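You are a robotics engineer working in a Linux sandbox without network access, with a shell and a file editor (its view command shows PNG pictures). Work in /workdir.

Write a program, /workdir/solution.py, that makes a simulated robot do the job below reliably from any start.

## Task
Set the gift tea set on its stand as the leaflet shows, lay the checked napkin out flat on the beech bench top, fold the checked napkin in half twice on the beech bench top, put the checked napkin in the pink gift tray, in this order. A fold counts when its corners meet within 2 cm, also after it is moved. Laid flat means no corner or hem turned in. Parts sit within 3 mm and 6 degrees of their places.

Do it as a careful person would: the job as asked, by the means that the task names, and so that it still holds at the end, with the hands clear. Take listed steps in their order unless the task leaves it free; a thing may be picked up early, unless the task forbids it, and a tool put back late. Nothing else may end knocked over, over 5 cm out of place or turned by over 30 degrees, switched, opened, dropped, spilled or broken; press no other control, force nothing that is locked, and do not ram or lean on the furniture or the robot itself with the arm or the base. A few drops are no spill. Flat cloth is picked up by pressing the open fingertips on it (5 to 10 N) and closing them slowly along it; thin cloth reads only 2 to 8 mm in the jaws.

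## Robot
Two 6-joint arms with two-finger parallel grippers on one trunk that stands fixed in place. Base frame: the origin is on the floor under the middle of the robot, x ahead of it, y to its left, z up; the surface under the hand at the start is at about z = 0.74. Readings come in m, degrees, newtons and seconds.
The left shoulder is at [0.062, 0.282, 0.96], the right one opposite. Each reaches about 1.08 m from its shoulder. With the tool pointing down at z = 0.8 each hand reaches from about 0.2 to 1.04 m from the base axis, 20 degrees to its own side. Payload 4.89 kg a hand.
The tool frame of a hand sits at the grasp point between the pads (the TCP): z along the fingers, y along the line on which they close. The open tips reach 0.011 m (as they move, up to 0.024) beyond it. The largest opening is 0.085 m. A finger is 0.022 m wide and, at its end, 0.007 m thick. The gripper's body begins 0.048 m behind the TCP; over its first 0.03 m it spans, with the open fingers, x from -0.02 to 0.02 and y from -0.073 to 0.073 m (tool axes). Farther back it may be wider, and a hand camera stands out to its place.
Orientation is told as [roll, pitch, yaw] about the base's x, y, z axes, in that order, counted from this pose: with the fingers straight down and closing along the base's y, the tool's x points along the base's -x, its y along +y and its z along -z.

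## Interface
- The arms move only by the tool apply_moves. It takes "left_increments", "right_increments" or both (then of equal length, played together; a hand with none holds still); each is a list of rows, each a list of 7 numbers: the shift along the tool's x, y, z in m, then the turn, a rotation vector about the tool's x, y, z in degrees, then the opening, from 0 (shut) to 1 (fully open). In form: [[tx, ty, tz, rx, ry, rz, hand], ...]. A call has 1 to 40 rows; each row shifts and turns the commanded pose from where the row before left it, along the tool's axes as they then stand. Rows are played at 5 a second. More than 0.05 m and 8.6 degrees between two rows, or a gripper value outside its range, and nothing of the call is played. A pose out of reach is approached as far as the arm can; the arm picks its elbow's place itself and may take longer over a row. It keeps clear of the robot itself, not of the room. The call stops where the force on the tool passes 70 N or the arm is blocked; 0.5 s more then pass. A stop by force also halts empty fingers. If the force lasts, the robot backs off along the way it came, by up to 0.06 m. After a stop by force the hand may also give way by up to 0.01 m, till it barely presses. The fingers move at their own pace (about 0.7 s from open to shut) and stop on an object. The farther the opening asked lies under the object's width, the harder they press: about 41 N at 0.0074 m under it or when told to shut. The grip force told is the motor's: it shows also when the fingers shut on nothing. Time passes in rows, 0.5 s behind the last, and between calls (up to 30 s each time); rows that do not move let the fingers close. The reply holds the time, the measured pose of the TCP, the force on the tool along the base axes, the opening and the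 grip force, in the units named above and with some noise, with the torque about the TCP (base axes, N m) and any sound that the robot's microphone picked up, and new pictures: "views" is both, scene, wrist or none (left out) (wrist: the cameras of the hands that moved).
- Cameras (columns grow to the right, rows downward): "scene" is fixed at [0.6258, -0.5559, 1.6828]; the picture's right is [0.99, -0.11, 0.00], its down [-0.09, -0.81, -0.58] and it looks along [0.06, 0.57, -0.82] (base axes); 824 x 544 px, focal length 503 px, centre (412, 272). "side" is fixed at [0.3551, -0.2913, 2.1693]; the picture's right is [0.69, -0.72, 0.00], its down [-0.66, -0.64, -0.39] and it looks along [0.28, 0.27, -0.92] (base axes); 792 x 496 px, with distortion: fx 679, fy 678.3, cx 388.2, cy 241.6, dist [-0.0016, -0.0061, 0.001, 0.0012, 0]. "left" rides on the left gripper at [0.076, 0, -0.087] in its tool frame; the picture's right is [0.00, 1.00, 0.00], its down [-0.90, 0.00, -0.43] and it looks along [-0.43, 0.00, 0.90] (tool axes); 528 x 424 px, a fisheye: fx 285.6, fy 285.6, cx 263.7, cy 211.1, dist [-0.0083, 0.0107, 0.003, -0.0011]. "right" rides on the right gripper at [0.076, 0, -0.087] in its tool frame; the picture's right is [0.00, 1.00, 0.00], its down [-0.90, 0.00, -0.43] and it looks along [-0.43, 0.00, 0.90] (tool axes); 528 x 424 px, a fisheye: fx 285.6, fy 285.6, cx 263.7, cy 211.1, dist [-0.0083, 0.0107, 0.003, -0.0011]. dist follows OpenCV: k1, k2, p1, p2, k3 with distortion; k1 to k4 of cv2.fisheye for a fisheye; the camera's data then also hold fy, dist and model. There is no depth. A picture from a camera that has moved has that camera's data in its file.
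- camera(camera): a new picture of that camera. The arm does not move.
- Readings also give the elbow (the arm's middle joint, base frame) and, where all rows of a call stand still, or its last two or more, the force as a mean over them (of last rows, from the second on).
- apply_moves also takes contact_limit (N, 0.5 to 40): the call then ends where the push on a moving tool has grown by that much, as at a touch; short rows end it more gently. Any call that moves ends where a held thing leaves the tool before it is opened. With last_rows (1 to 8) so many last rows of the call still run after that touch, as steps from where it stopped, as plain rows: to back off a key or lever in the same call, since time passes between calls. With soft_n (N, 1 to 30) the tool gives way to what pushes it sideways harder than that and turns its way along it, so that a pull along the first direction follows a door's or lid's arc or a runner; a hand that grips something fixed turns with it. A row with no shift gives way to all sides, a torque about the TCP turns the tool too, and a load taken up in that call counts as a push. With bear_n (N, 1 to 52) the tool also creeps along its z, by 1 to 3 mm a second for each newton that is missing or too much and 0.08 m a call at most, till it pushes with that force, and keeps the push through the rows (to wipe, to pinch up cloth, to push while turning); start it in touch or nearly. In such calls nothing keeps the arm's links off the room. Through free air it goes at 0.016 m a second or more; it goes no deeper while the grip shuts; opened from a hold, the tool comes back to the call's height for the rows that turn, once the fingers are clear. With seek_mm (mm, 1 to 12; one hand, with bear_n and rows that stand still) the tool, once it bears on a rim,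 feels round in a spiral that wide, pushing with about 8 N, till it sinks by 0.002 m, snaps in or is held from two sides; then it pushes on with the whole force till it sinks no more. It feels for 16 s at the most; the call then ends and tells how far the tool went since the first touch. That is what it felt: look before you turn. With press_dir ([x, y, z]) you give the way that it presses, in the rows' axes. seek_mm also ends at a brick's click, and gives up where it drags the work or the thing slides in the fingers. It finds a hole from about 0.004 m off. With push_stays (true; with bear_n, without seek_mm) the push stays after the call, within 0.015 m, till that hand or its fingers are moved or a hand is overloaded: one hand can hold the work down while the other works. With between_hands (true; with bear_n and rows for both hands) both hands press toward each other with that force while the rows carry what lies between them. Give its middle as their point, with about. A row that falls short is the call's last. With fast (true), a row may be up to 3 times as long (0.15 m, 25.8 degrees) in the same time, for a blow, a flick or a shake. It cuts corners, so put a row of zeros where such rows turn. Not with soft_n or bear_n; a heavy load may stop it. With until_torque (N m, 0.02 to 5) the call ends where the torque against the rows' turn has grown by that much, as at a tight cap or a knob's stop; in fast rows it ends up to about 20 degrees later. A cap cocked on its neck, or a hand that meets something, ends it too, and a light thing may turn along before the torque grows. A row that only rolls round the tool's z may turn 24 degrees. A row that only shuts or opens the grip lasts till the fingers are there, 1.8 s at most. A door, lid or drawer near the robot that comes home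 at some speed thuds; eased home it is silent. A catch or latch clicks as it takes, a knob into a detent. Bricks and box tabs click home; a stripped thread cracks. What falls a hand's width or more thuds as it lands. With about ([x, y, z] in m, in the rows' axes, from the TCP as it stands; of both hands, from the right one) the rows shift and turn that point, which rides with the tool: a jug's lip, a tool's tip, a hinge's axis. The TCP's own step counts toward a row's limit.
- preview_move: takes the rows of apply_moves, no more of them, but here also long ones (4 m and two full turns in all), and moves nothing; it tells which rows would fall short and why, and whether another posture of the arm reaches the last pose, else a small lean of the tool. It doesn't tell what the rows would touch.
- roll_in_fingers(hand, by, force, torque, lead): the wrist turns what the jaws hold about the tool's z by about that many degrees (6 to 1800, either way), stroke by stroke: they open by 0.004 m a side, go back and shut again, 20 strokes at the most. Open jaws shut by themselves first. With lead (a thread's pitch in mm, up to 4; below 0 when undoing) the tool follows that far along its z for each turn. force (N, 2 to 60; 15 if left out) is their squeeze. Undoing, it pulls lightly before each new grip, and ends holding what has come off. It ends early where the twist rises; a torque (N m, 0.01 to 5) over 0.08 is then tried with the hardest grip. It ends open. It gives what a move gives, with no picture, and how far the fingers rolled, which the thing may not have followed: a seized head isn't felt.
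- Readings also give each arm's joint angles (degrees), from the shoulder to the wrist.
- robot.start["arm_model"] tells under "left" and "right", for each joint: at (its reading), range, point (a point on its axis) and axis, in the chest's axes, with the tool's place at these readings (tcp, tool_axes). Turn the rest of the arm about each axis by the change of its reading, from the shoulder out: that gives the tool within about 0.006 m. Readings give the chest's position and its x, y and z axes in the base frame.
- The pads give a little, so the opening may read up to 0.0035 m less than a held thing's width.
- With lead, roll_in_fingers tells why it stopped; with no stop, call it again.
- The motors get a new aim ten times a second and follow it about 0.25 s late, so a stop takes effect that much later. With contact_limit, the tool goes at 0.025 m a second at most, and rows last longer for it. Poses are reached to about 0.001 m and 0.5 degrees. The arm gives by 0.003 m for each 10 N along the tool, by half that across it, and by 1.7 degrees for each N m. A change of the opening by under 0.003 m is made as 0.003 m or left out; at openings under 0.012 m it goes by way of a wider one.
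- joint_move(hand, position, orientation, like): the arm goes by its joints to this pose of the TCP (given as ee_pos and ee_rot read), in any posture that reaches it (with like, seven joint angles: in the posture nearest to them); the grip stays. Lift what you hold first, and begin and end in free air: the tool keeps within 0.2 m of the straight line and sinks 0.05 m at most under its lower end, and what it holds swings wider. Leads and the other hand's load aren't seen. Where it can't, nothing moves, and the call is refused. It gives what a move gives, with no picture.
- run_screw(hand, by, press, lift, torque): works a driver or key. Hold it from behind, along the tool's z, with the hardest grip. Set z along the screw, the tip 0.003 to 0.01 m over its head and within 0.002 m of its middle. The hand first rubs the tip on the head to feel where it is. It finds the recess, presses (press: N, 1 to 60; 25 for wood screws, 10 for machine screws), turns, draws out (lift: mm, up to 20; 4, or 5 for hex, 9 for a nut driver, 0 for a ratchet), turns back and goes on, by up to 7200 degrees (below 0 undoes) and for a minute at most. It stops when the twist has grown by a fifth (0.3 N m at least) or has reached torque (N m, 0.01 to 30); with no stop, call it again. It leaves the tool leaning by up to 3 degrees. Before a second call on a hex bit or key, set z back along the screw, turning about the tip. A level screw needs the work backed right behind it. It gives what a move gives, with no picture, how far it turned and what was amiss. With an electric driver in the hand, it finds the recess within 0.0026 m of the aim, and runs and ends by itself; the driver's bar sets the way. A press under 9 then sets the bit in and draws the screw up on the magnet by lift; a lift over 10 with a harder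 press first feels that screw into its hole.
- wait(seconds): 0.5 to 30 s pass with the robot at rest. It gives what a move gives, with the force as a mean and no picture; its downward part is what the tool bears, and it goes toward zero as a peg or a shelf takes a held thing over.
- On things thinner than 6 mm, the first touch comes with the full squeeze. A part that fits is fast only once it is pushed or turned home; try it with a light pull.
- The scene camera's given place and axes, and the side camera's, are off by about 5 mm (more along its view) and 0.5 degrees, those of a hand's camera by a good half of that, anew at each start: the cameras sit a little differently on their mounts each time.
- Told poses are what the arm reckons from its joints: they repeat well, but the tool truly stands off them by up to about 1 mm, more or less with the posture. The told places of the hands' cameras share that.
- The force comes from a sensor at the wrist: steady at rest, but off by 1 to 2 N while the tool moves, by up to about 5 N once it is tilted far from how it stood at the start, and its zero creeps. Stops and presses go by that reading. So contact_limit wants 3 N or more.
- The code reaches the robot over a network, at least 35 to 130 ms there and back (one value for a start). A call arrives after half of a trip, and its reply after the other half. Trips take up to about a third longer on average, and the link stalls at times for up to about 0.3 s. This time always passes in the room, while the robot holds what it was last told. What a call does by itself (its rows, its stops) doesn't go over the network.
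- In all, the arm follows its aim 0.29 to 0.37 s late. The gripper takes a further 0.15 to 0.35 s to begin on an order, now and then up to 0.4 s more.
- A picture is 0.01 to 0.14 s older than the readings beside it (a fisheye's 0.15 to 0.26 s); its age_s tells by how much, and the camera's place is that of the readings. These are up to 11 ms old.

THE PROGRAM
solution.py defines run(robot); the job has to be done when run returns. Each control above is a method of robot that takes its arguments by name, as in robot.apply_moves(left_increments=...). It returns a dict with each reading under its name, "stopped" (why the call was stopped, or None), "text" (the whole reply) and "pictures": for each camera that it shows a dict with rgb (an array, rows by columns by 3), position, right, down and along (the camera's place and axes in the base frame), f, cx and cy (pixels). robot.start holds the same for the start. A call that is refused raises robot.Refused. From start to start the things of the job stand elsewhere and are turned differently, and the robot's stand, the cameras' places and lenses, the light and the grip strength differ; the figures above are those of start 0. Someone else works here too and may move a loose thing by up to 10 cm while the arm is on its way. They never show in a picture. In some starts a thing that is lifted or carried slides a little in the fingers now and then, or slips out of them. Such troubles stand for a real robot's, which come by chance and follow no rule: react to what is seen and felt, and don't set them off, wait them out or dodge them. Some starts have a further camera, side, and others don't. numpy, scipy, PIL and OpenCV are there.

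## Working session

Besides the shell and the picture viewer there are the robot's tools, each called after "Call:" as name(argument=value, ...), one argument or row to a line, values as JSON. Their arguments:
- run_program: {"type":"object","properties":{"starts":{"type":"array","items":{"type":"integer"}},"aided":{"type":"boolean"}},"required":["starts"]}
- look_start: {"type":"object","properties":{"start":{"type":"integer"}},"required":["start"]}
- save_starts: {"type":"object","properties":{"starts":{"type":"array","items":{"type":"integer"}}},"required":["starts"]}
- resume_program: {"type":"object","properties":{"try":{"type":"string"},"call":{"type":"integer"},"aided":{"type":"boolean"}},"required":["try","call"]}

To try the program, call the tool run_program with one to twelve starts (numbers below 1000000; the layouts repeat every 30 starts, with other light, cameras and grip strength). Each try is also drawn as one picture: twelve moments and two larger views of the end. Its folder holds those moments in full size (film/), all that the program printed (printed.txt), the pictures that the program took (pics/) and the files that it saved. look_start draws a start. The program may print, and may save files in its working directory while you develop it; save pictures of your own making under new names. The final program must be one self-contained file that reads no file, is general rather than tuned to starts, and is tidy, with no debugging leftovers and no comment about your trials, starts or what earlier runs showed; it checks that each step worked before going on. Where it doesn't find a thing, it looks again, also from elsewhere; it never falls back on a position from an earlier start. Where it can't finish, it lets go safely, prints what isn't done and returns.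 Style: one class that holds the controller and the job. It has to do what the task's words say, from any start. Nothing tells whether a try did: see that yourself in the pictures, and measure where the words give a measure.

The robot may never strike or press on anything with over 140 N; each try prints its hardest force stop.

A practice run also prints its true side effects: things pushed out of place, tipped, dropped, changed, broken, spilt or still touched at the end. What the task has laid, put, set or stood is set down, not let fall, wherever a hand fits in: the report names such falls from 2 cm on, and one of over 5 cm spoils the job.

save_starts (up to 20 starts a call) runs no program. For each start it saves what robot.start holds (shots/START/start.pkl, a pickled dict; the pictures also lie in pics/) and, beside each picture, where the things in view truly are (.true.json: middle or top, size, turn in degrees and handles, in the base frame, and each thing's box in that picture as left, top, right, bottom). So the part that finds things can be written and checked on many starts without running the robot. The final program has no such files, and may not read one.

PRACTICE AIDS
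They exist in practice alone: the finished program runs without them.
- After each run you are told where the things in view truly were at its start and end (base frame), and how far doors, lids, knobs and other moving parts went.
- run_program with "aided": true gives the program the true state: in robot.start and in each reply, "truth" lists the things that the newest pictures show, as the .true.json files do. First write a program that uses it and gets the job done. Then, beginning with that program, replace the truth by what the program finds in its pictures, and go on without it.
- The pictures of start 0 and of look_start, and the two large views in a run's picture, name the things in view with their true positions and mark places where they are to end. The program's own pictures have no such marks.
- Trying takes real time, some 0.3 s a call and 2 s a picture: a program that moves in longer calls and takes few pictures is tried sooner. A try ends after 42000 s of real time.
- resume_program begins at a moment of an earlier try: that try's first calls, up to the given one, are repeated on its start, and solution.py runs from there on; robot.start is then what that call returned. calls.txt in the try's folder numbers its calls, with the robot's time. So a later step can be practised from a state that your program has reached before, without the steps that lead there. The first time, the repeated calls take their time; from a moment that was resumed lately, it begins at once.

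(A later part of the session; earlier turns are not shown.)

```bash
cd /workdir && cat src/d_tea.py
```

```text
    # ------------------------------------------------------------------ seeing the tea set

    def fit_stand(self, pictures):
        """Fits the stand to the edges of its top and of its free seats, if enough of them are in view."""
        ways = np.array([heading(a) for a in range(0, 360, 15)])
        points = [level(seat) + radius * ways for seat, radius in zip(SEATS, SEAT_RADII)]
        outward = [-ways] * len(SEATS)
        for way, half, length in zip(ways[::6], STAND[:2] * 2, STAND[1::-1] * 2):
            points.append((half - 0.0005) * way + np.linspace(-0.9, 0.9, 20)[:, None] * length * np.cross(UP, way))
            outward.append(np.tile(way, (20, 1)))
        points, outward = np.vstack(points) + STAND[2] * UP, np.vstack(outward)
        steps, place = np.arange(-0.007, 0.0071, 0.00025), np.array([*self.stand[0][:2], self.stand[1]])
        for _ in range(3):
            axes, found = turn(UP, place[2]), []
            lines = level(place, BENCH) + (points[:, None] + steps[:, None] * outward[:, None]) @ axes.T
            for picture in pictures:
                u, v = project(picture, lines).astype(np.float32).transpose(2, 0, 1)
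                colours = cv2.remap(picture["rgb"], u, v, cv2.INTER_LINEAR)
                drop = -gaussian_filter1d(colours[..., 2], 2, order=1) / (colours[:, :8, 2].mean(1, keepdims=True) + 1)
                peaks = (drop > 0.018) & (drop >= np.roll(drop, 1, 1)) & (drop >= np.roll(drop, -1, 1))
                plain = cv2.remap(picture["seen"], u, v, cv2.INTER_NEAREST).all(1) & (np.abs(marks(colours, 0.1)).max(1) < 0.4)
                plain &= np.linalg.norm(lines[:, 0] - picture["position"], axis=1) < 0.26
                found += [(i, lines[i, peaks[i].argmax()] if peaks[i].any() else lines[i, 0]) for i in np.flatnonzero(plain)]
            if len(found) < 45:
                return
            index, edges = (np.array(column) for column in zip(*found))

            def offsets(place):
                return 1000 * (((edges - level(place, BENCH)) @ turn(UP, place[2]) - points[index]) * outward[index]).sum(1)

            place = least_squares(offsets, place, loss="cauchy", f_scale=0.7, x_scale=[0.001, 0.001, 0.5]).x
        self.share = np.mean(np.abs(offsets(place)) < 1.5), len(found)
        if np.mean(np.abs(offsets(place)) < 2.5) < 0.6:
            raise Trouble("the stand is not where it was")
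        self.stand = (level(place, BENCH), place[2])

    def see_stand(self):
        """Close pictures of the stand, which is looked for anew if it is not where it was."""
        for shift in SHIFTS:
            self.park("right")
            pictures = self.look_round(self.stand[0], 0.21)
            with contextlib.suppress(Trouble):
                self.fit_stand(pictures)
                return pictures
            self.stand = self.find_stand(self.overview(shift)) or self.stand
        raise Trouble("the stand was not found")

    def take_stock(self, pictures):
        """Finds the loose parts of the tea set in these pictures of the bench, then fits each anew among the others."""
        cell, self.loose, spots = 0.003, [], []
        low, high = (self.front - 0.01, self.right_edge), (self.front + 0.55, self.right_edge + 1.25)
        image, seen, places = self.plan_view(pictures, low, high, cell, BENCH + 0.022)
        coloured = seen & (np.abs(marks(image, 0.5)) > 0.5) & (self.leaflet_gap(places) > 0.01)
        coloured &= box_gap(places, self.tray, TRAY) > 0.01
        while len(self.loose) < 8:
            for part in self.parts():
                coloured &= np.linalg.norm((places - middle_of(*part))[..., :2], axis=-1) > RADIUS[part[0]] + 0.006
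            share = cv2.GaussianBlur(coloured.astype(np.float32), (0, 0), 0.012 / cell)
            if share.max() < 0.15:
                break
            spot = places[np.unravel_index(share.argmax(), share.shape)]
            coloured &= np.linalg.norm(places - spot, axis=-1) > 0.02
            spots += [spot] * self.identify(pictures, spot)
        for spot in spots:
            self.loose.pop(0)
            self.identify(pictures, spot)

    def identify(self, pictures, spot):
        """Adds the part that best explains the pictures at this spot to the loose ones. False if none does."""
        views = sorted((window(picture, spot, 0.06, 0.0015, self.parts()) for picture in pictures), key=lambda view: -view["span"])
        views, fits = [view for view in views if view["seen"].mean() > 0.4][:3], []
        for middle in [centred(views, spot), *(spot + 0.012 * (UP + heading(a)) for a in range(0, 360, 72))] if views else []:
            fits += [(kind, *search(views, kind, middle)) for kind in SHAPES]
            kind, pose, _ = min(fits, key=lambda fit: fit[2])
            doubts = [mismatch(view, kind, pose) for view in views[:2]]
            if np.mean(doubts) < 0.28:
                break
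        if not fits or min(doubts) > 0.7:
            return False
        self.loose.append((kind, pose))
        return True

    def stand_frame(self):
        return self.stand[0], turn(UP, self.stand[1])

    def parts(self):
        """The parts whose places are known, other than the one being worked on."""
        return self.loose + [(ORDER[slot], joined(self.stand_frame(), pose)) for slot, pose in self.placed.items()]

    def place_of(self, slot):
        """The pose at which the leaflet shows this part."""
        p = self.placed[0][0] + LID_HEIGHT * UP if ORDER[slot] == "lid" else level(SEATS[max(0, slot - 1)], SEAT_FLOOR)
        return joined(self.stand_frame(), (p, np.eye(3)))

    def off_place(self, slot, pose):
        """How far a part is from its place, as a share of what the task allows."""
        p, axes = within(self.place_of(slot), pose)
        twist = angle(axes[:, 2], UP) if ORDER[slot] == "lid" else np.degrees(Rotation.from_matrix(axes).magnitude())
        self.log("off", slot, p * 1000, twist, angle(axes[:, 2], UP))
        return max(np.hypot(*p[:2]) / 0.003, abs(p[2]) / 0.006, twist / 6)

    def look_round(self, target, distance=0.18):
        """Close pictures of a point from three sides."""
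        sides = [(75, 100, 50, 125), (180, 155, 205), (285, 260, 310, 235)]
        if self.pose("left")[1][1, 0] < 0:
            sides.reverse()
        pictures = [self.look(["left"], target, distance, bearings, (25, 12)) for bearings in sides]
        return [picture for picture in pictures if picture]

    def examine(self, pictures, kind, pose):
        """The exact pose of a part that is thought to be near this pose, or None if it is not there."""
        middle = middle_of(kind, pose)
        views = [window(picture, middle, RADIUS[kind] + 0.015, 0.001, self.parts()) for picture in pictures]
        pose = min(refine(views, kind, pose, 1.5), search(views, kind, centred(views, middle)), key=lambda fit: fit[1])[0]
        views = [window(picture, middle_of(kind, pose), RADIUS[kind] + 0.004, 0.0005, self.parts()) for picture in pictures]
        pose = refine(views, kind, pose, 1.0)[0]
        self.log("examine", kind, [round(mismatch(view, kind, pose), 2) for view in views], self.told(kind, pose))
        if len(views) < 2 or np.mean([mismatch(view, kind, pose) for view in views]) > 0.35:
            return None
        balls = balls_of(kind, pose)
        low = (balls[:, 2] - balls[:, 3]).min() - BENCH
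        floors = (0, SEAT_FLOOR if box_gap(pose[0], self.stand, STAND) < 0.003 else BOARD[2], BOARD[2] - LID_HOLE * (kind == "lid"))
        rise = min((floor - low for floor in floors), key=abs)
        return pose[0] + rise * (abs(rise) < 0.002) * UP, pose[1]

    def glimpse(self, picture, kind, pose, held):
        """The pose of a part right before or in the fingers, from one picture; None if it is not there."""
        view = window(picture, middle_of(kind, pose), RADIUS[kind] + 0.008, 0.0005, self.parts())
        *sideways, along = np.hstack([view["axes"].T, np.zeros((3, 3))])
        freedom = np.vstack([sideways, np.eye(6)[3:] if held else np.zeros((0, 6))])
        found, error = refine([view], kind, refine([view], kind, pose, 2.5, freedom)[0], 1.0, freedom)
        if held:
            slid, less = refine([view], kind, found, 1.0, np.vstack([freedom, along]))
            found = slid if less < 0.7 * error else found
        self.log("glimpse", held, round(mismatch(view, kind, found), 2), 1000 * (middle_of(kind, found) - middle_of(kind, pose)) @ picture["tool"][1],
                 Rotation.from_matrix(found[1] @ pose[1].T).as_rotvec(degrees=True) @ picture["tool"][1], self.told(kind, found))
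        return found if mismatch(view, kind, found) < 0.4 else None

    # ------------------------------------------------------------------ moving the tea set

    def floor_gap(self, points):
        """Distance of the points from the bench and the flat things on it."""
        boxes = ((self.stand, STAND, self.play / 6), (self.board, BOARD, self.play / 3), (self.tray, TRAY, 0.008))
        gaps = [box_gap(points, place, np.add(size, (doubt, doubt, 0))) for place, size, doubt in boxes]
        return np.min([points[..., 2] - BENCH, self.leaflet_gap(points), *gaps], 0)

    def cramped(self, p, axes, width):
        """The cost of working the jaws at these tool poses; infinite where they would touch something."""
        cost, fit = np.full(len(p), np.inf), np.flatnonzero(axes[:, 2, 2] < -0.3)
        for spacing in (0.1, 0.006):
            points = np.vstack([gripper_points((width + play) / JAWS, spacing) for play in (0, self.play)])
            margin = np.clip((tip_reach(width / JAWS) - points[:, 2] - 0.005) / 5, 0, 0.007)
            floor = (self.floor_gap(p[fit, None] + points @ axes[fit].transpose(0, 2, 1)) - margin).min(1, initial=1.0)
            fit, floor = fit[floor > 0], floor[floor > 0]
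        balls = self.obstacles()
        shut, wide, cloth = (gripper_gap(some[np.linalg.norm(some[:, :3] - p[0], axis=1) < 0.17], p[fit], axes[fit], (width + play) / JAWS)
                             for some, play in ((balls, 0), (balls, self.play), (self.heap, self.play)))
        price = (np.degrees(np.arccos(-axes[fit, 2, 2].clip(-1, 1))) / 32) ** 2 + np.maximum(0, 0.003 - floor) / 0.003
        price += np.maximum(0, 0.01 - wide) / 0.003 + np.clip(-cloth / 0.003, 0, 4)
        cost[fit] = np.where((shut > -0.0005) & (wide > 0.0025), price, np.inf)
        return cost

    def obstacles(self):
        return np.vstack([np.zeros(4), *(balls_of(*part) for part in self.parts())])

    def free_spot(self, near):
        """A bare place on the bench for setting a part down in between."""
        x, y = np.meshgrid(self.front + np.arange(0.1, 0.35, 0.02), self.right_edge + np.arange(0.4, 1.1, 0.02))
        spots = np.column_stack([x.ravel(), y.ravel(), np.full(x.size, BENCH)])
        things = np.vstack([self.heap, self.obstacles()])[:, :3]
        room = np.min([box_gap(spots, *box) for box in ((self.stand, STAND), (self.board, BOARD), (self.tray, TRAY))]
                      + [np.linalg.norm(spots[:, None] - things, axis=-1).min(1), self.leaflet_gap(spots) - 0.05], 0)
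        return spots[np.argmax(np.minimum(room, 0.09) - 0.03 * np.linalg.norm(spots - near, axis=1) - 0.05 * np.abs(spots[:, 0] - 0.52))]

    def awkward(self, kind, pose):
        """For a lying part, the share of the ways to take it from its top that the arm cannot go."""
        if pose[1][2, 2] > 0.65:
            return 0.0
        top = bearing_of(pose[1][:, 2])
        ways = [tool(heading(top + roll), heading(top + aside), 45) for aside in (-25, 25) for roll in (0, 90, 180, 270)]
        return np.mean([not self.free({"left": (middle_of(kind, pose) - 0.055 * axes[:, 2], axes)}) for axes in ways])

    def rests(self, kind, pose):
        """Poses at a free spot from which a part settles more nearly upright: for each lean all its turns, and its cost."""
        spot = self.free_spot(pose[0])
        (tilt, side), way = LYING[kind], bearing_of(pose[1][2])
        leans = [(np.eye(3), 4), (pose[1], 26)]
        leans += [(turn(heading(way + aside - 90), lean), 4 + lean / 7) for lean in RIGHTING[kind] for aside in (-30, 0, 30)]
        leans += [(turn(heading(up - 90), tilt), 9 if angle(pose[1][2], UP) > tilt + 20 else 17) for up in ((side, -side) if side else (way,))]
        for axes, price in leans:
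            balls = balls_of(kind, (np.zeros(3), axes))
            ends = [(spot - (balls[:, 2] - balls[:, 3]).min() * UP, turn(UP, yaw) @ axes) for yaw in range(0, 360, 30)]
            yield sorted(ends, key=lambda end: 20 * self.awkward(kind, end) - np.trace(pose[1].T @ end[1])), price

    def carry_way(self, kind, grip, width, start, end):
        """The two tool poses between which a part is carried, as low as is safe; None if there is no way."""
        start, end = joined(start, grip), joined(end, grip)
        held, points = within(grip, (np.zeros(3), np.eye(3))), gripper_points((width + self.play) / JAWS, 0.02)
        others = self.obstacles()
        if not all(self.free({"left": (p - back * axes[:, 2], axes)}) for p, axes in (start, end) for back in (0, 0.035)):
            return None
        for lift in (0.02, 0.035, 0.05, 0.07, 0.1):
            heights = [middle_of(kind, joined(pose, held))[2] for pose in (start, end)]
            over = [(p + (max(heights) + lift - z) * UP, axes) for (p, axes), z in zip((start, end), heights)]
            for p, axes in between("left", *over, np.linspace(0, 1, 25)):
                balls = balls_of(kind, joined((p, axes), held))
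                gaps = np.linalg.norm(balls[:, None, :3] - others[:, :3], axis=-1) - balls[:, 3:] - others[:, 3]
                if min(gaps.min(), (self.floor_gap(balls[:, :3]) - balls[:, 3]).min(), self.floor_gap(p + points @ axes.T).min(),
                       gripper_gap(np.vstack([others, self.heap]), p[None], axes[None], (width + self.play) / JAWS)[0]) < 0.008:
                    break
            else:
                return over if self.passable([{"left": pose} for pose in (start, start, *over, end)]) else None
        return None

    def carries(self, kind, pose, goal):
        """Grips (tool pose in the part's axes, width) and the poses to which they could take a part, best first."""
        holds = []
        for width, p, axes, cost in grips(kind):
            taken = joined(pose, (p, axes))
            cost = cost + self.cramped(*taken, width)
            for where, how in self.failed:
                alike = np.abs((taken[1] * how).sum(1)).min(1) > 0.93
                cost += 5 * (alike & (np.linalg.norm(taken[0] - where, axis=1) < 0.012))
            fit = [i for i in np.flatnonzero(cost < cost.min() + 12) if reach("left", taken[0][i], taken[1][i])]
            holds += [(width, p[fit], axes[fit], cost[fit])] * bool(fit)
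        for rests, limit in (([], 6), (self.rests(kind, pose), np.inf)):
            options = []
            for (width, p, axes, cost), (ends, price) in itertools.product(holds, [([goal], 0), *rests]):
                total = cost + price + self.cramped(*joined(ends[0], (p, axes)), width)
                options += [(total[i], (p[i], axes[i]), width, ends) for i in np.argsort(total)[:80] if total[i] < limit]
            for _, grip, width, ends in sorted(options, key=lambda option: option[0]):
                self.total = _
                yield from ((grip, width, end) for end in ends)

    def plan_carry(self, kind, pose, goal):
        """The best grip with a free way; where there is none, the fingers do with less play."""
        for self.play in (PLAY, PLAY / 2):
            for grip, width, end in itertools.islice(self.carries(kind, pose, goal), 1500):
                (p, axes), (p1, axes1) = joined(pose, grip), joined(end, grip)
                over = self.cramped(p1[None], axes1[None], width)[0] < np.inf and self.carry_way(kind, grip, width, pose, end)
                if over and self.route({"left": (p - 0.035 * axes[:, 2], axes)}):
                    self.log("plan", kind, round(self.total, 1), "play", self.play, "width", round(width, 3), "direct", end is goal, "tilts", round(angle(axes[:, 2], -UP)),
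                             round(angle(axes1[:, 2], -UP)), "rest", round(angle(end[1][:, 2], UP)), "grip", grip[0], grip[1][:, 1], "end", end[0])
                    return grip, width, over, end
        raise Trouble(f"no way to take the {kind}")

    def feel_way(self, p, axes, beyond=0.0):
        """Moves the left hand straight there, slowly at the end. Returns how far short it touched something."""
        way = unit(p - self.pose("left")[0])
        touched = (self.go("left", self.to(p - 0.005 * way, axes), step=0.004, contact_limit=5)
                   or self.go("left", self.to(p + beyond * way), step=0.0008, contact_limit=3))
        short = (p - self.pose("left")[0]) @ way
        self.log("feel", touched, round(1000 * short, 1), self.force("left"))
        if touched:
            self.go("left", self.to(self.pose("left")[0] - 0.0005 * way))
        return short

    def take_part(self, kind, pose, grip, width):
        """Grips a part, if it is still there. Returns its pose."""
        p, axes = joined(pose, grip)
        self.travel({"left": (p - 0.035 * axes[:, 2], axes)}, (width + self.play) / JAWS)
        pose = self.glimpse(self.shoot("left"), kind, pose, False)
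        if pose is None or np.linalg.norm(joined(pose, grip)[0] - p) > 0.004:
            raise Trouble(f"the {kind} has moved")
        if self.feel_way(*joined(pose, grip)) > 0.002:
            raise Trouble(f"the fingers met something on their way to the {kind}")
        self.go("left", self.to(opening=(width + 0.002) / JAWS, rows=3), self.to(opening=(width - 0.005) / JAWS, rows=2), self.to(rows=4))
        self.log("gripped", self.width("left"), self.reading["left_gripper_force"], self.force("left"))
        if self.reading["left_gripper_force"] < 8 or abs(self.width("left") - width + 0.001) > 0.004:
            raise Trouble(f"the {kind} is not in the fingers as planned")
        return pose

    def carry(self, kind, pose, slot):
        """Takes a part to its place, or sets it down more nearly upright. Returns where it was left.

        The grip counts as failed until the part has been set down with it."""
        goal = self.place_of(slot)
        if angle(pose[1][:, 2], UP) < 3:
            pose = (pose[0], turn(UP, bearing_of(pose[1][:, 0])))
        grip, width, over, end = self.plan_carry(kind, pose, goal)
        direct = end is goal
        self.failed.append(joined(pose, grip))
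        pose = self.take_part(kind, pose, grip, width)
        held = within(self.pose("left"), pose)
        p, axes = joined(end, grip)
        self.go("left", *(self.to(*pose) for pose in over), step=0.015, degrees=6)
        for _ in range(3):
            self.go("left", self.to(p + 0.018 * UP, axes), self.to(rows=2), step=0.01)
            picture = self.shoot("left")
            seen = self.glimpse(picture, kind, joined(self.pose("left"), held), True)
            if seen is None:
                raise Trouble(f"the {kind} has left the fingers")
            if direct:
                self.fit_stand([picture])
                end = self.place_of(slot)
            self.log("stand", self.share, self.stand, self.truth.get("tea set stand"))
            held = within(self.pose("left"), seen)
            if kind == "lid":
                end = (end[0], Rotation.from_rotvec(swing(seen[1][:, 2], end[1][:, 2])).as_matrix() @ seen[1])
            p, axes = joined(end, within(held, (np.zeros(3), np.eye(3))))
            self.go("left", self.to(p + 0.012 * UP, axes), step=0.005)
            if self.feel_way(p, axes, 0.005) < 0.003:
                break
        self.go("left", self.to(opening=(width + 0.003) / JAWS, rows=2), self.to(rows=2), self.to(opening=(width + self.play) / JAWS, rows=2), self.to(rows=3))
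        self.go("left", self.to(self.pose("left")[0] - 0.035 * axes[:, 2]), step=0.008)
        self.failed.pop()
        return end

    def set_part(self, slot):
        """Brings one part to its place, looking at it anew after every move."""
        kind, missed, lost = ORDER[slot], [], False
        for attempt in range(14):
            guess = goal = self.place_of(slot)
            try:
                if lost:
                    self.look_anew(SHIFTS[attempt % 3])
                    lost = False
                spare = {i: np.linalg.norm(pose[0] - goal[0]) + sum(np.linalg.norm(pose[0] - p) < 0.015 for p in missed)
                         for i, (name, pose) in enumerate(self.loose) if name == kind}
                guess = self.loose.pop(min(spare, key=spare.get))[1] if spare else goal
                pictures = self.look_round(middle_of(kind, guess))
                if box_gap(guess[0], self.stand, STAND) < 0.02:
                    self.fit_stand(pictures)
                pose = self.examine(pictures, kind, guess)
                if pose is None:
                    missed.append(guess[0])
                    raise Trouble(f"the {kind} is not where it was")
                if self.off_place(slot, pose) < 0.45 + 0.035 * attempt:
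                    self.placed[slot] = within(self.stand_frame(), pose)
                    return
                self.loose.append((kind, self.carry(kind, pose, slot)))
            except (Trouble, ValueError) as trouble:
                self.log("TROUBLE", repr(trouble))
                lost = True
                if np.linalg.norm(guess[0] - goal[0]) > 0.04:
                    missed.append(guess[0])
        raise Trouble(f"the {kind} could not be set in its place")

    def look_anew(self, shift):
        """Empties the hand and finds the stand, the board and the loose parts again."""
        with contextlib.suppress(Trouble):
            self.let_go_part()
        self.park(*SIDE)
        self.see_stand()
        pictures = self.overview(shift)
        self.board = self.find_board(pictures) or self.board
        self.take_stock(pictures)
        self.park("right")

    def let_go_part(self):
        p, axes = self.pose("left")
        if self.reading["left_gripper_force"] > 8:
            self.go("left", self.to(level(p, BENCH)), step=0.002, contact_limit=3)
        self.go("left", self.to(opening=(self.width("left") + self.play) / JAWS, rows=3), self.to(rows=3))
        self.go("left", self.to(self.pose("left")[0] - 0.03 * axes[:, 2]), step=0.008)

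    def check_tea(self):
        """Looks at the stand and keeps as placed only the parts that still sit in their places."""
        pictures = self.see_stand()
        for slot in sorted(self.placed):
            was = joined(self.stand_frame(), self.placed.pop(slot))
            if ORDER[slot] != "lid" or 0 in self.placed:
                pose = self.examine(pictures, ORDER[slot], was)
                if pose is not None and self.off_place(slot, pose) < 0.9:
                    self.placed[slot] = within(self.stand_frame(), was)

    def set_tea(self):
        """Sets what is missing on the stand, in the leaflet's order, till a look finds every part in its place."""
        for _ in range(4):
            self.check_tea()
            if len(self.placed) == len(ORDER):
                return
            for slot in range(len(ORDER)):
                if slot not in self.placed:
                    self.set_part(slot)
        raise Trouble("the parts do not stay in their places")

    def begin_tea(self):
        self.take_stock(self.survey())
        self.set_tea()
```

```bash
cd /workdir && cat src/f_cloth.py
```

```text
    # ------------------------------------------------------------------ seeing the napkin

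    def outline(self, pictures, middle, half, cell):
        """The napkin round middle as seen from above: its border in steps of 1 mm, anticlockwise; or None."""
        image, seen, places = self.plan_view(pictures, middle - half, middle + half, cell, BENCH + 0.002)
        on_bench = (places[..., 0] > self.front) & (places[..., 1] > self.right_edge)
        mask = self.cloth_mask(image, seen & on_bench, cell)
        if not mask.any():
            return None
        cells = cv2.findContours(mask.astype(np.uint8), cv2.RETR_EXTERNAL, cv2.CHAIN_APPROX_NONE)[0][0][:, 0, ::-1]
        border = gaussian_filter1d(places[cells[:, 0], cells[:, 1]], 0.0012 / cell, axis=0, mode="wrap")
        border = border if np.cross(border, np.roll(border, -1, 0))[:, 2].sum() > 0 else border[::-1]
        way = np.r_[0, np.cumsum(np.linalg.norm(np.diff(border, axis=0), axis=1))]
        border = np.column_stack([np.interp(np.arange(0, way[-1], 0.001), way, column) for column in border.T])
        seen[[0, -1]] = seen[:, [0, -1]] = False
        (xx, xy), (_, yy) = (np.gradient(slope) for slope in np.gradient(tones(image, 0.002 / cell)[0]))
        weave = (xx - yy + 2j * xy) ** 2 / (np.hypot(xx - yy, 2 * xy) + 1e-9)
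        inner = grown(mask, -0.005 / cell)
        return {"border": border, "area": mask.sum() * cell ** 2, "middle": level(places[mask].mean(0), BENCH),
                "cut": places[mask & grown(~seen & on_bench, 3)], "inner": places[inner], "weave": weave[inner],
                "hidden": places[~seen | ~on_bench][::3]}

    def see_napkin(self, hands=("right", "left"), distance=0.44, whole=True):
        """The napkin's outline, from further viewpoints until all of it is in the pictures."""
        pictures, target, view = [], self.napkin, None
        for attempt in range(4):
            if target is not None:
                picture = self.look(hands, target, distance if attempt == 0 else 0.34, tilts=(5, 18, 30, 42))
                pictures += [picture] if picture else []
                view = self.outline(pictures, self.napkin, 0.36, 0.00125)
            if view is None and whole:
                pictures = self.overview(0.04 * attempt)
                view = self.outline(pictures, np.array([0.65, 0.0, BENCH]), 0.6, 0.002)
            if view is not None:
                self.napkin = view["middle"]
                if len(view["cut"]) < 10 or not whole:
                    break
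                target = level(view["cut"][len(view["cut"]) // 2] + self.napkin, 2 * BENCH) / 2
        if view is None:
            raise Trouble("the napkin was not found")
        return view

    @staticmethod
    def line_through(points):
        middle = points.mean(0)
        direction = np.linalg.svd(points - middle, full_matrices=False)[2][0]
        return middle, direction * np.sign(direction @ (points[-1] - points[0]))

    @staticmethod
    def crossing(a, b):
        return a[0] + a[1] * np.cross(b[0] - a[0], b[1])[2] / np.cross(a[1], b[1])[2]

    @staticmethod
    def along_checks(view, point, direction):
        """1 if the checks round the point run along the direction, -1 if they run slantwise to it."""
        weave = view["weave"][np.linalg.norm(view["inner"] - point, axis=1) < 0.02]
        return (weave.sum() * (direction[0] - 1j * direction[1]) ** 4).real / (np.abs(weave).sum() + 1e-9)

    def corners(self, view):
        """Corners of the napkin that lie free: right angles of the border whose legs follow the checks."""
        border, found = view["border"], []
        for near, far in ((5, 26), (15, 42)):
            legs = [np.roll(border, -s * far, 0) - np.roll(border, -s * near, 0) for s in (1, -1)]
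            opening = np.degrees(np.arctan2(np.cross(*legs)[:, 2], (legs[0] * legs[1]).sum(1)))
            crooked = 2 * (far - near) - 1000 * sum(np.linalg.norm(leg, axis=1) for leg in legs)
            chord = np.linalg.norm(np.roll(border, near, 0) - np.roll(border, -near, 0), axis=1)
            cost = np.abs(opening - 90) / 20 + crooked / 1.5
            candidates = np.flatnonzero(cost < 1.3)
            for i in candidates[np.argsort(cost[candidates] + 0.3 * chord[candidates] / (0.001 * near))]:
                lines = [self.line_through(border[(i + s * np.arange(near, far)) % len(border)]) for s in (1, -1)]
                point, inward = self.crossing(*lines), unit(lines[0][1] + lines[1][1])
                if any(np.linalg.norm(point - corner["point"]) < 0.025 for corner in found):
                    continue
                aligned = -self.along_checks(view, point + 0.027 * inward, inward)
                around = border[(i + np.arange(-20, 21)) % len(border)]
                tip = around[(around @ inward).argmin()]
                hidden = len(view["hidden"]) and np.linalg.norm(view["hidden"] - tip, axis=1).min() < 0.012
                if aligned > 0.25 and not hidden:
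                    found.append({"point": point, "tip": tip, "inward": inward, "hems": [line[1] for line in lines], "index": i,
                                  "quality": aligned - 0.3 * cost[i] - 20 * np.linalg.norm(point - tip)})
        return sorted(found, key=lambda corner: -corner["quality"])

    def quadrangle(self, view):
        """The four-sided figure that the border follows: its corners, how much each lacks, and the deepest bay."""
        border = view["border"]
        middle, yaw, sides = rectangle(border)
        lines, stretches = [], []
        for k in range(4):
            out, along = heading(yaw + 90 * k), heading(yaw + 90 * k + 90)
            depth, offset = sides[k % 2] / 2 - (border - middle) @ out, (border - middle) @ along
            stretch = (np.abs(offset) < max(0.03, sides[1 - k % 2] / 2 - 0.035)) & (depth < min(sides) / 2)
            if stretch.sum() < 40 or min(sides) < 0.07:
                return None
            points = border[stretch][np.argsort(offset[stretch])]
            keep = np.ones(len(points), bool)
            for _ in range(3):
                line = self.line_through(points[keep])
                inside = (points - line[0]) @ np.cross(UP, line[1])
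                keep = inside <= max(0.002, np.median(inside))
            lines.append(line)
            stretches.append(np.column_stack([points, inside]))
        points = np.array([self.crossing(a, b) for a, b in zip(lines, lines[1:] + lines[:1])])
        lack, stretches = np.linalg.norm(border - points[:, None], axis=-1).min(1), np.vstack(stretches)
        apart = (np.linalg.norm(stretches[:, None, :3] - points, axis=-1) > 0.015 + 1.6 * lack).all(1)
        return {"points": points, "lack": lack, "bay": np.full(4, stretches[apart, 3].max(initial=0.0)),
                "sides": np.linalg.norm(np.roll(points, -1, 0) - points, axis=1)}

    def see_closely(self, points, targets):
        """The figure with about these corners, in their order, from close looks straight down at the targets."""
        pictures = [self.look(SIDE, target, 0.22, tilts=(0, 12, 25)) for target in targets]
        view = self.outline([picture for picture in pictures if picture], points.mean(0), 0.25, 0.0008)
        shape = view and len(view["cut"]) < 10 and self.quadrangle(view) or self.quadrangle(self.see_napkin())
        first = shape and np.linalg.norm(shape["points"] - points[0], axis=1).argmin()
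        return shape and {key: np.roll(shape[key], -first, 0) for key in shape}

    def spots(self, view):
        """Where the napkin can be pinched: its corners, then other points at which the border sticks out."""
        border, spots = view["border"], self.corners(view)
        ahead, behind = np.roll(border, -18, 0) - border, np.roll(border, 18, 0) - border
        sharpness = np.cross(ahead, behind)[:, 2] / 0.018 ** 2
        for i in np.argsort(-sharpness):
            if sharpness[i] > -0.1 and all(np.linalg.norm(border[i] - spot["tip"]) > 0.04 for spot in spots):
                spots.append({"point": border[i], "tip": border[i], "inward": unit(np.cross(UP, ahead[i] - behind[i])),
                              "hems": [unit(ahead[i]), unit(behind[i])], "index": i, "quality": 0.3 * sharpness[i] - 1})
        return spots

    def hem_pairs(self, view, spots):
        """Pairs of spots, anticlockwise, with the border's length between them; those most likely joined by a hem first."""
        border, pairs = view["border"], []
        hemlike = [self.along_checks(view, point, unit(ahead - behind))
                   for point, ahead, behind in zip(border[::10], np.roll(border, -6, 0)[::10], np.roll(border, 6, 0)[::10])]
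        for a, b in itertools.permutations(spots, 2):
            steps = (b["index"] - a["index"]) % len(border)
            if 0.15 < np.linalg.norm(a["point"] - b["point"]) < 0.315 and steps < 400:
                passed = sum(25 < (spot["index"] - a["index"]) % len(border) < steps - 25 for spot in spots if spot["quality"] > -0.4)
                rank = a["quality"] + b["quality"] - 0.009 * max(0, abs(steps - 290) - 10) - 0.3 * passed
                rank += 0.7 * np.take(hemlike, a["index"] // 10 + np.arange(2, steps // 10 - 1), mode="wrap").mean()
                pairs.append((rank, a, b, steps / 1000))
        return sorted(pairs, key=lambda pair: -pair[0])

    # ------------------------------------------------------------------ handling the napkin

    def pinch_poses(self, spot, axes):
        """Poses above the spot, with the fingers down astride the napkin's border, and with them shut."""
        half = GATHER / 2 + 0.003
        down = self.touching(level(spot["tip"] + (GATHER - half) * spot["inward"], BENCH + 0.004), axes, 2 * half / JAWS)
        return (down[0] + 0.08 * UP, axes), down, (down[0] + (half - 0.006) * spot["inward"], axes)

    def pinch_ways(self, hand, spot, leans=(0, 20, -20)):
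        """Tool axes with which that hand can pinch there; to peel off a top layer, the outer finger stands lower."""
        sides = [s * np.cross(UP, spot["inward"]) for s in (1, -1)]
        ways = [turn(sides[1], 10 * self.peeling) @ tool(side, side, lean) for lean in leans for side in sides]
        return [axes for axes in ways if all(reach(hand, *pose) for pose in self.pinch_poses(spot, axes))
                and self.clear({hand: self.pinch_poses(spot, axes)[1]}, 0.5)]

    def pinch(self, grips, exact=False):
        """Pinches the napkin (hand -> spot, axes); the inner finger stays where it is set down.

        Unless the spots are exact, they are corrected by a look from close by."""
        self.travel({hand: self.pinch_poses(*grip)[0] for hand, grip in grips.items()}, 0.5, BENCH + 0.08)
        poses = {}
        for hand, (spot, axes) in grips.items():
            view = self.outline([self.shoot(hand)], spot["tip"], 0.07, 0.0007)
            offsets = view["border"] - spot["tip"] if view else np.ones((1, 3))
            offsets = offsets[np.linalg.norm(offsets, axis=1) < 0.025]
            outermost = offsets @ spot["inward"] + 0.4 * np.abs(offsets @ np.cross(UP, spot["inward"]))
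            if len(offsets) < 10 or np.linalg.norm(offsets[outermost.argmin()]) > 0.022:
                raise Trouble("the napkin is not where it was seen")
            self.log('offset',hand,offsets[outermost.argmin()])
            poses[hand] = self.pinch_poses({**spot, "tip": spot["tip"] + offsets[outermost.argmin()] * (not exact)}, axes)
        self.move({hand: [self.to(opening=(GATHER + 0.006) / JAWS), self.to(down[0] + 0.02 * UP), self.to(*down, rows=2)]
                   for hand, (_, down, _) in poses.items()}, 0.03)
        self.gather({hand: shut[0] - down[0] for hand, (_, down, shut) in poses.items()}, 7)

    def gather(self, shifts, force):
        """Presses the open fingertips on the cloth, shuts them slowly as the hands shift, and lifts a little."""
        self.move({hand: [self.to(rows=4), self.to(self.pose(hand)[0] + shift, opening=0.12, rows=4), self.to(opening=0)]
                   for hand, shift in shifts.items()}, bear_n=force)
        self.move({hand: [self.to(self.pose(hand)[0] + 0.015 * UP, rows=2)] for hand in shifts})
        self.log('pinched',{h:self.width(h) for h in shifts})
        if not all(self.holding(hand) for hand in shifts):
            raise Trouble("a pinch came up empty")

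    def fetch(self, view):
        """Pinches the napkin well inside its border, wherever it lies, and brings it to the free strip of the bench."""
        points = view["inner"][::40]
        room = np.minimum(np.linalg.norm(points[:, None] - view["border"][::4], axis=-1).min(1),
                          np.abs(box_gap(points - UP / 2, self.tray, TRAY)))
        self.park(*SIDE)
        for point, hand, lean, bearing in itertools.product(points[np.argsort(0.1 * points[:, 0] - room)[:60:10]], ("right", "left"), (0, 20, 35), (180, 0)):
            above, down = (self.touching(level(point, BENCH + z), tool(heading(bearing), heading(180), lean), 0.5) for z in (0.05, 0.0))
            if self.carriable([{hand: above}, {hand: down}]) and self.clear({hand: down}, 0.5, tray=False) and self.route({hand: above}):
                self.log('fetch',point,lean,hand,bearing)
                self.travel({hand: above}, 0.5)
                self.go(hand, self.to(*down), step=0.004, contact_limit=3)
                self.gather({hand: np.zeros(3)}, 5)
                self.go(hand, self.to(level(self.pose(hand)[0] - [0.1, 0, 0], BENCH + 0.2)), step=0.03)
                return self.put_down()
        raise Trouble("the napkin is out of reach")

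    def follow(self, stations, step=0.03):
        self.move({hand: [self.to(*station[hand]) for station in stations] for hand in stations[0]}, step)

    @staticmethod
    def release(station, back=0.045):
        """Stations by which leaning hands lift the upper finger off the cloth and draw the lower one out from under it."""
        return [{hand: (p + 0.015 * np.sign(axes[2, 1]) * axes[:, 1] - out * unit(level(axes[:, 2])) + up * UP, axes)
                 for hand, (p, axes) in station.items()} for out, up in ((0, 0), (back, 0.003), (back, 0.045))]

    def let_go(self, station, retreat, back=0.045):
        """Opens the hands that stand at the station, and withdraws them to the retreat."""
        opened, out, raised = self.release(station, back)
        self.move({hand: [self.to(level(station[hand][0], opened[hand][0][2]), opening=0.1), self.to(*opened[hand], 0.35, 2),
                          self.to(rows=3), self.to(*out[hand], rows=4), self.to(*raised[hand], rows=2), self.to(*retreat[hand])]
                   for hand in station})

    def put_down(self):
        """Brings whatever cloth the hands still hold back onto the bench and lets go of it there."""
        holders = [hand for hand in SIDE if self.holding(hand)]
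        with contextlib.suppress(Trouble):
            if holders and max(self.pose(hand)[0][2] for hand in holders) > BENCH + 0.07:
                if len(holders) == 1:
                    self.go(OTHER[holders[0]], self.to(opening=0.4), self.to(rows=3))
                    self.park(OTHER[holders[0]])
                self.napkin = np.array([self.front + 0.2, self.lane, BENCH])
                places = {hand: self.napkin + [0.1, 0.1 * SIDE[hand] * (len(holders) - 1), 0.035] for hand in holders}
                self.move({hand: [self.to(level(places[hand], BENCH + 0.22), tool(self.pose(hand)[1][:, 0])),
                                  self.to(places[hand])] for hand in holders}, 0.03)
        for hand in SIDE:
            with contextlib.suppress(Trouble):
                if self.opening[hand] < 0.3 or self.pose(hand)[0][2] < BENCH + 0.06:
                    self.go(hand, self.to(self.pose(hand)[0] + 0.01 * UP), self.to(opening=max(0.4, self.opening[hand])),
                            self.to(rows=3), self.to(self.pose(hand)[0] + 0.06 * UP, rows=3))

    def spread_stations(self, sides, gap, style):
        """Stations of both hands as they hang the napkin before the bench's edge and draw it onto the top."""
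        hang_bearing, hang_lean, diagonal, lean, beyond = style

        def station(x, z, share):
            poses = {}
            for hand, side in sides.items():
                s, roll = SIDE[hand], diagonal * share
                axes = tool(side * heading(s * (90 + roll)), heading(s * (hang_bearing + share * (diagonal - hang_bearing))),
                            hang_lean + share * (lean - hang_lean))
                poses[hand] = self.touching(np.array([self.front + x + share * beyond, self.lane + s * gap / 2, BENCH + z]), axes)
            return poses

        return [station(*step) for step in ((0.12, 0.31, 0), (-0.05, 0.31, 0), (-0.05, 0.2, 0), (0.03, 0.17, 0), (0.14, 0.1, 0.3),
                                            (0.24, 0.035, 0.75), (0.305, 0.008, 1), (0.325, 0.005, 1))]

    def plan_spread(self, grips, hems):
        """How to spread the napkin from these pinches, with the hems that lead from each to the other; or None."""
        sides = {hand: -np.sign(grips[hand][1][:, 0] @ hems[hand]) for hand in SIDE}
        poses = {hand: self.pinch_poses(*grip)[2] for hand, grip in grips.items()}
        tips = {hand: p + TIP * axes[:, 2] for hand, (p, axes) in poses.items()}
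        across, middle = level(tips["left"] - tips["right"]), (tips["left"] + tips["right"]) / 2
        gap = min(np.linalg.norm(across), 0.22)
        middle = np.array([np.clip(middle[0], self.front + 0.12, self.front + 0.3), self.lane - 0.02, BENCH + 0.22])
        rise = [{hand: (p + 0.04 * UP, axes) for hand, (p, axes) in poses.items()}, {}]
        for hand, side in sides.items():
            out = SIDE[hand] * unit(across)
            rise[1][hand] = self.touching(middle + out * gap / 2, tool(side * out, out, 20))
        if not self.free(poses) or not self.carriable(rise):
            return None
        ends, hangs = ((45, 45), (30, 42), (45, 32), (15, 35), (60, 35)), ((90, 30), (45, 35), (10, 30))
        for end, beyond, hang in itertools.product(ends, (self.beyond, 0), hangs):
            stations = self.spread_stations(sides, 0.25, (*hang, *end, beyond))
            way = rise[1:] + stations + self.release(stations[-1]) + stations[4:5]
            if all(map(self.clear, way[-5:-1])) and self.carriable(way) and self.rehearse(rise[:1] + way):
                return sides, rise, (*hang, *end, beyond), gap
        return None

    def spread(self, sides, rise, style, gap):
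        """With the napkin in both hands: pulls it straight between them and lays it out."""
        self.follow(rise + self.spread_stations(sides, gap, style)[:1], 0.04)
        pulls = []
        for gap in (gap, *np.arange(gap + 0.01, 0.272, 0.008)):
            self.follow(self.spread_stations(sides, gap, style)[:1])
            self.move({hand: [self.to(rows=4)] for hand in SIDE})
            pulls.append((self.force("right") - self.force("left"))[1] / 2)
            if pulls[-1] - np.median(pulls) > 1.0:
                break
        self.log('gap',gap,np.array(pulls),style,sides)
        stations = self.spread_stations(sides, gap - 0.004, style)
        self.follow(stations[1:3], 0.035)
        self.follow(stations[3:], 0.025)
        self.let_go(stations[-1], stations[4])
        self.napkin = np.array([self.front + 0.2, self.lane, BENCH])

    def spread_by_pair(self, pairs, crosswise):
        """Spreads the napkin from the ends of a hem that lies straight. False if there is none in reach.

        A hem that lies across the bench is preferred if crosswise, else one that runs away from the robot."""
        choices = []
        for rank, a, b, length in pairs:
            if np.linalg.norm(a["point"] - b["point"]) > max(0.88 * length, 0.22) and rank > pairs[0][0] - 0.9:
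                for ends in (((a, 0), (b, 1)), ((b, 1), (a, 0))):
                    across = unit(ends[0][0]["point"] - ends[1][0]["point"])[1]
                    bonus = 0.15 * (ends[0][0] is a) + (0.2 if crosswise else -0.8) * abs(across) + 0.1 * across
                    choices += [(rank + bonus, dict(zip(SIDE, ends)))] * int(across > -0.4)
        for rank, ends in sorted(choices, key=lambda choice: -choice[0])[:10]:
            for both in itertools.product(*(self.pinch_ways(hand, ends[hand][0]) for hand in SIDE)):
                grips = {hand: (ends[hand][0], axes) for hand, axes in zip(SIDE, both)}
                plan = self.plan_spread(grips, {hand: spot["hems"][leg] for hand, (spot, leg) in ends.items()})
                if plan:
                    self.log('pair',rank,[(c['tip'],round(c['quality'],2)) for c,_ in ends.values()])
                    self.pinch(grips)
                    self.spread(*plan)
                    return True
        return False

    def draw_out(self, leads, view):
        """The right hand draws the napkin along the bench by one of these corners (spot, hem) and keeps hold of it."""
        self.park("left")
        for (spot, hem), x, bearing in itertools.product(leads, (0.17, 0.24), (90, 60, 120)):
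            goal = np.array([self.front + x, max(self.lane - 0.15, self.right_edge + 0.12), BENCH])
            twist = Rotation.from_rotvec(swing(hem, heading(bearing))).as_matrix()
            moved = {**spot, "tip": goal, "inward": twist @ spot["inward"]}
            taut = np.linalg.norm(view["border"] - goal, axis=1).max() > 0.31
            path = [(0.12, 0.06)] if taut else [(0.27, 0.25), (0.27, 0.38), (0.2, 0.24), (0.09, 0.09)]
            for axes in self.pinch_ways("right", spot):
                above, _, shut = self.pinch_poses(spot, axes)
                end = tool(twist @ axes[:, 0])
                stations = [(shut[0] + 0.05 * UP, axes), *(self.touching(goal + [0, y, z], end) for y, z in path),
                            (self.pinch_poses(moved, end)[2][0] + 0.012 * UP, end)]
                stations = [{"right": pose} for pose in stations]
                if self.carriable(stations) and self.route({"right": above}, BENCH + 0.08):
                    self.log('draw',spot['tip'],spot['quality'],taut,bearing)
                    self.pinch({"right": (spot, axes)})
                    self.follow(stations, 0.03)
                    self.napkin = goal + [0, 0.17, 0]
                    return (moved, end), twist @ hem
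        raise Trouble("the napkin is out of reach")

    def spread_by_second(self, grip, hem):
        """With one corner in the right hand: the left takes the corner that trails behind it, and both spread the napkin."""
        held, choices = grip[0]["tip"] + GATHER * grip[0]["inward"], []
        for spot in self.spots(self.see_napkin(["left"], 0.38, whole=False)):
            chord = level(held - spot["point"])
            leg = min(spot["hems"], key=lambda leg: angle(leg, chord))
            if 0.17 < np.linalg.norm(chord) < 0.31:
                choices.append((spot["quality"] - 10 * abs(np.linalg.norm(chord) - 0.27) - angle(leg, chord) / 60, spot, leg))
        for _, spot, leg in sorted(choices, key=lambda choice: -choice[0])[:4]:
            for axes in self.pinch_ways("left", spot):
                plan = self.plan_spread({"left": (spot, axes), "right": grip}, {"left": leg, "right": hem})
                if plan and self.route({"left": self.pinch_poses(spot, axes)[0]}, BENCH + 0.08):
                    self.log('second',_,spot['tip'],spot['quality'])
                    self.pinch({"left": (spot, axes)})
                    self.spread(*plan)
                    return
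        raise Trouble("no second corner is in reach")

    def settle(self, spot, stroke, bend):
        """Strokes a curled corner outward with the open fingers, presses it down and bends its crease back with half a pinch."""
        corner, inward, opening, ways = spot["tip"], spot["inward"], 0.034 / JAWS, []
        for hand, side, lean in itertools.product(SIDE, (1, -1), (0, 20, -20)):
            axes = tool(side * np.cross(UP, inward), np.cross(UP, inward), lean)
            poses = [self.touching(level(corner + (0.027 + d) * inward, BENCH + z), axes, opening)
                     for d, z in ((stroke, 0.04), (stroke, 0.005), (0, 0.005))]
            if all(reach(hand, *pose) for pose in poses) and self.clear({hand: poses[2]}, opening):
                ways.append((self.effort(hand, poses[0]) + 5 * abs(lean), hand, poses))
        if not ways:
            raise Trouble("a corner of the napkin is out of reach")
        _, hand, poses = min(ways, key=lambda way: way[0])
        self.travel({hand: poses[0]}, opening, BENCH + 0.05)
        self.go(hand, self.to(*poses[1], rows=3), self.to(*poses[2]), step=0.008)
        self.go(hand, self.to(rows=5), self.to(self.pose(hand)[0] + bend / 2 * inward, opening=opening - bend / JAWS, rows=2),
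                self.to(rows=3), bear_n=7)
        self.go(hand, self.to(self.pose(hand)[0] + 0.04 * UP, rows=4))

    def settle_corners(self, shape, which):
        for i in which:
            self.settle(self.corner_of(shape["points"], i), 0.02 + 2 * min(shape["lack"][i], 0.04), 0.011)

    @staticmethod
    def corner_of(points, i):
        return {"tip": points[i], "inward": unit(unit(points[i - 1] - points[i]) + unit(points[(i + 1) % 4] - points[i]))}

    def flatten(self, shape, slack):
        """Strokes the corners of the spread napkin out. Returns them once none is turned in; None if one stays so."""
        far = shape["points"][:, 0] > shape["points"][:, 0].mean()
        curled = far | (shape["lack"] > 0.014)
        for stroke in range(4):
            self.settle_corners(shape, np.flatnonzero(curled))
            worst, shape = shape["lack"].max(), self.see_closely(shape["points"], shape["points"])
            if not self.spread_out(shape, slack + 0.003):
                break
            curled = shape["lack"] > np.where(far, 0.0145, 0.0115) + slack / 2 - 0.001 * (stroke == 0)
            self.log('close',shape['points'],shape['lack'],shape['sides']); self.nap('close')
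            if not curled.any():
                return shape["points"]
            if stroke and shape["lack"].max() > max(0.018, worst - 0.003):
                break
        return None

    @staticmethod
    def spread_out(shape, slack):
        """Whether this figure is that of the whole napkin, give or take its corners."""
        return (shape and shape["bay"].max() < 0.008 + slack and np.abs(shape["sides"] - NAPKIN).max() < 0.011 + slack
                and shape["lack"].max() < 0.042)

    def open_up(self, view, stalled):
        """Spreads the napkin once, from the likeliest ends of a hem; the longer it has stayed the same, the more freely."""
        spots, crumpled = self.spots(view), view["area"] < 0.06
        self.peeling = crumpled and stalled % 2 == 1
        pairs = self.hem_pairs(view, spots)
        likely = [pair for pair in pairs if not crumpled or pair[0] > 0.1 + 0.5 * stalled]
        if not self.spread_by_pair(likely, crumpled or stalled % 2 == 0):
            leads = [min((a, a["hems"][0]), (b, b["hems"][1]), key=lambda lead: lead[0]["tip"][1]) for rank, a, b, _ in pairs[:3] if rank > -0.3]
            leads += [(spot, hem) for spot in spots for hem in spot["hems"]]
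            self.spread_by_second(*self.draw_out(leads[stalled % 4:], view))

    def lay_out(self):
        """Gets the napkin to lie flat, and returns its four corners."""
        stalled, troubles, area = 0, 0, 0.0
        for attempt in range(40):
            if troubles > 8 or self.reading["time_s"] > TIME_LIMIT:
                break
            try:
                view, slack, self.peeling = self.see_napkin(), min(0.0006 * attempt, 0.008), False
                shape = self.quadrangle(view)
                self.log('area',round(view['area']/0.09,3),shape and (shape['lack'],round(shape['bay'][0],4),shape['sides']))
                if self.spread_out(shape, slack):
                    points = self.flatten(shape, slack)
                    if points is not None:
                        return points
                    view = self.see_napkin()
                if troubles % 4 == 3 or box_gap(view["middle"], self.tray, TRAY) < 0.02:
                    self.fetch(view)
                    area = 0.0
                else:
                    stalled, area = stalled + 1 if abs(view["area"] - area) < 0.12 * area else 0, view["area"]
                    self.open_up(view, stalled)
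                troubles = 0
            except (Trouble, ValueError) as trouble:
                self.log('TROUBLE',repr(trouble))
                troubles += 1
                self.put_down()
        raise TimeoutError("the napkin could not be laid flat")

    def make_room(self):
        """Chooses the strip of bench for the napkin, farther back on a near bench, and slides the tray out of it."""
        ends = [place[0][1] - np.abs(turn(UP, place[1])[1, :2]) @ size[:2] for place, size in ((self.stand, STAND), (self.board, BOARD))]
        self.lane, self.beyond = min(ends[0] - 0.235, ends[1] - 0.22, 0.0), np.clip(0.435 - self.front, 0, 0.05)
        self.park("left")
        border = self.see_napkin()["border"][::10]
        corner = np.array([self.front + self.beyond + 0.565, self.right_edge + 0.135, BENCH])
        self.slide_tray((corner, 0.0), border[box_gap(border, self.tray, TRAY) > 0])
```

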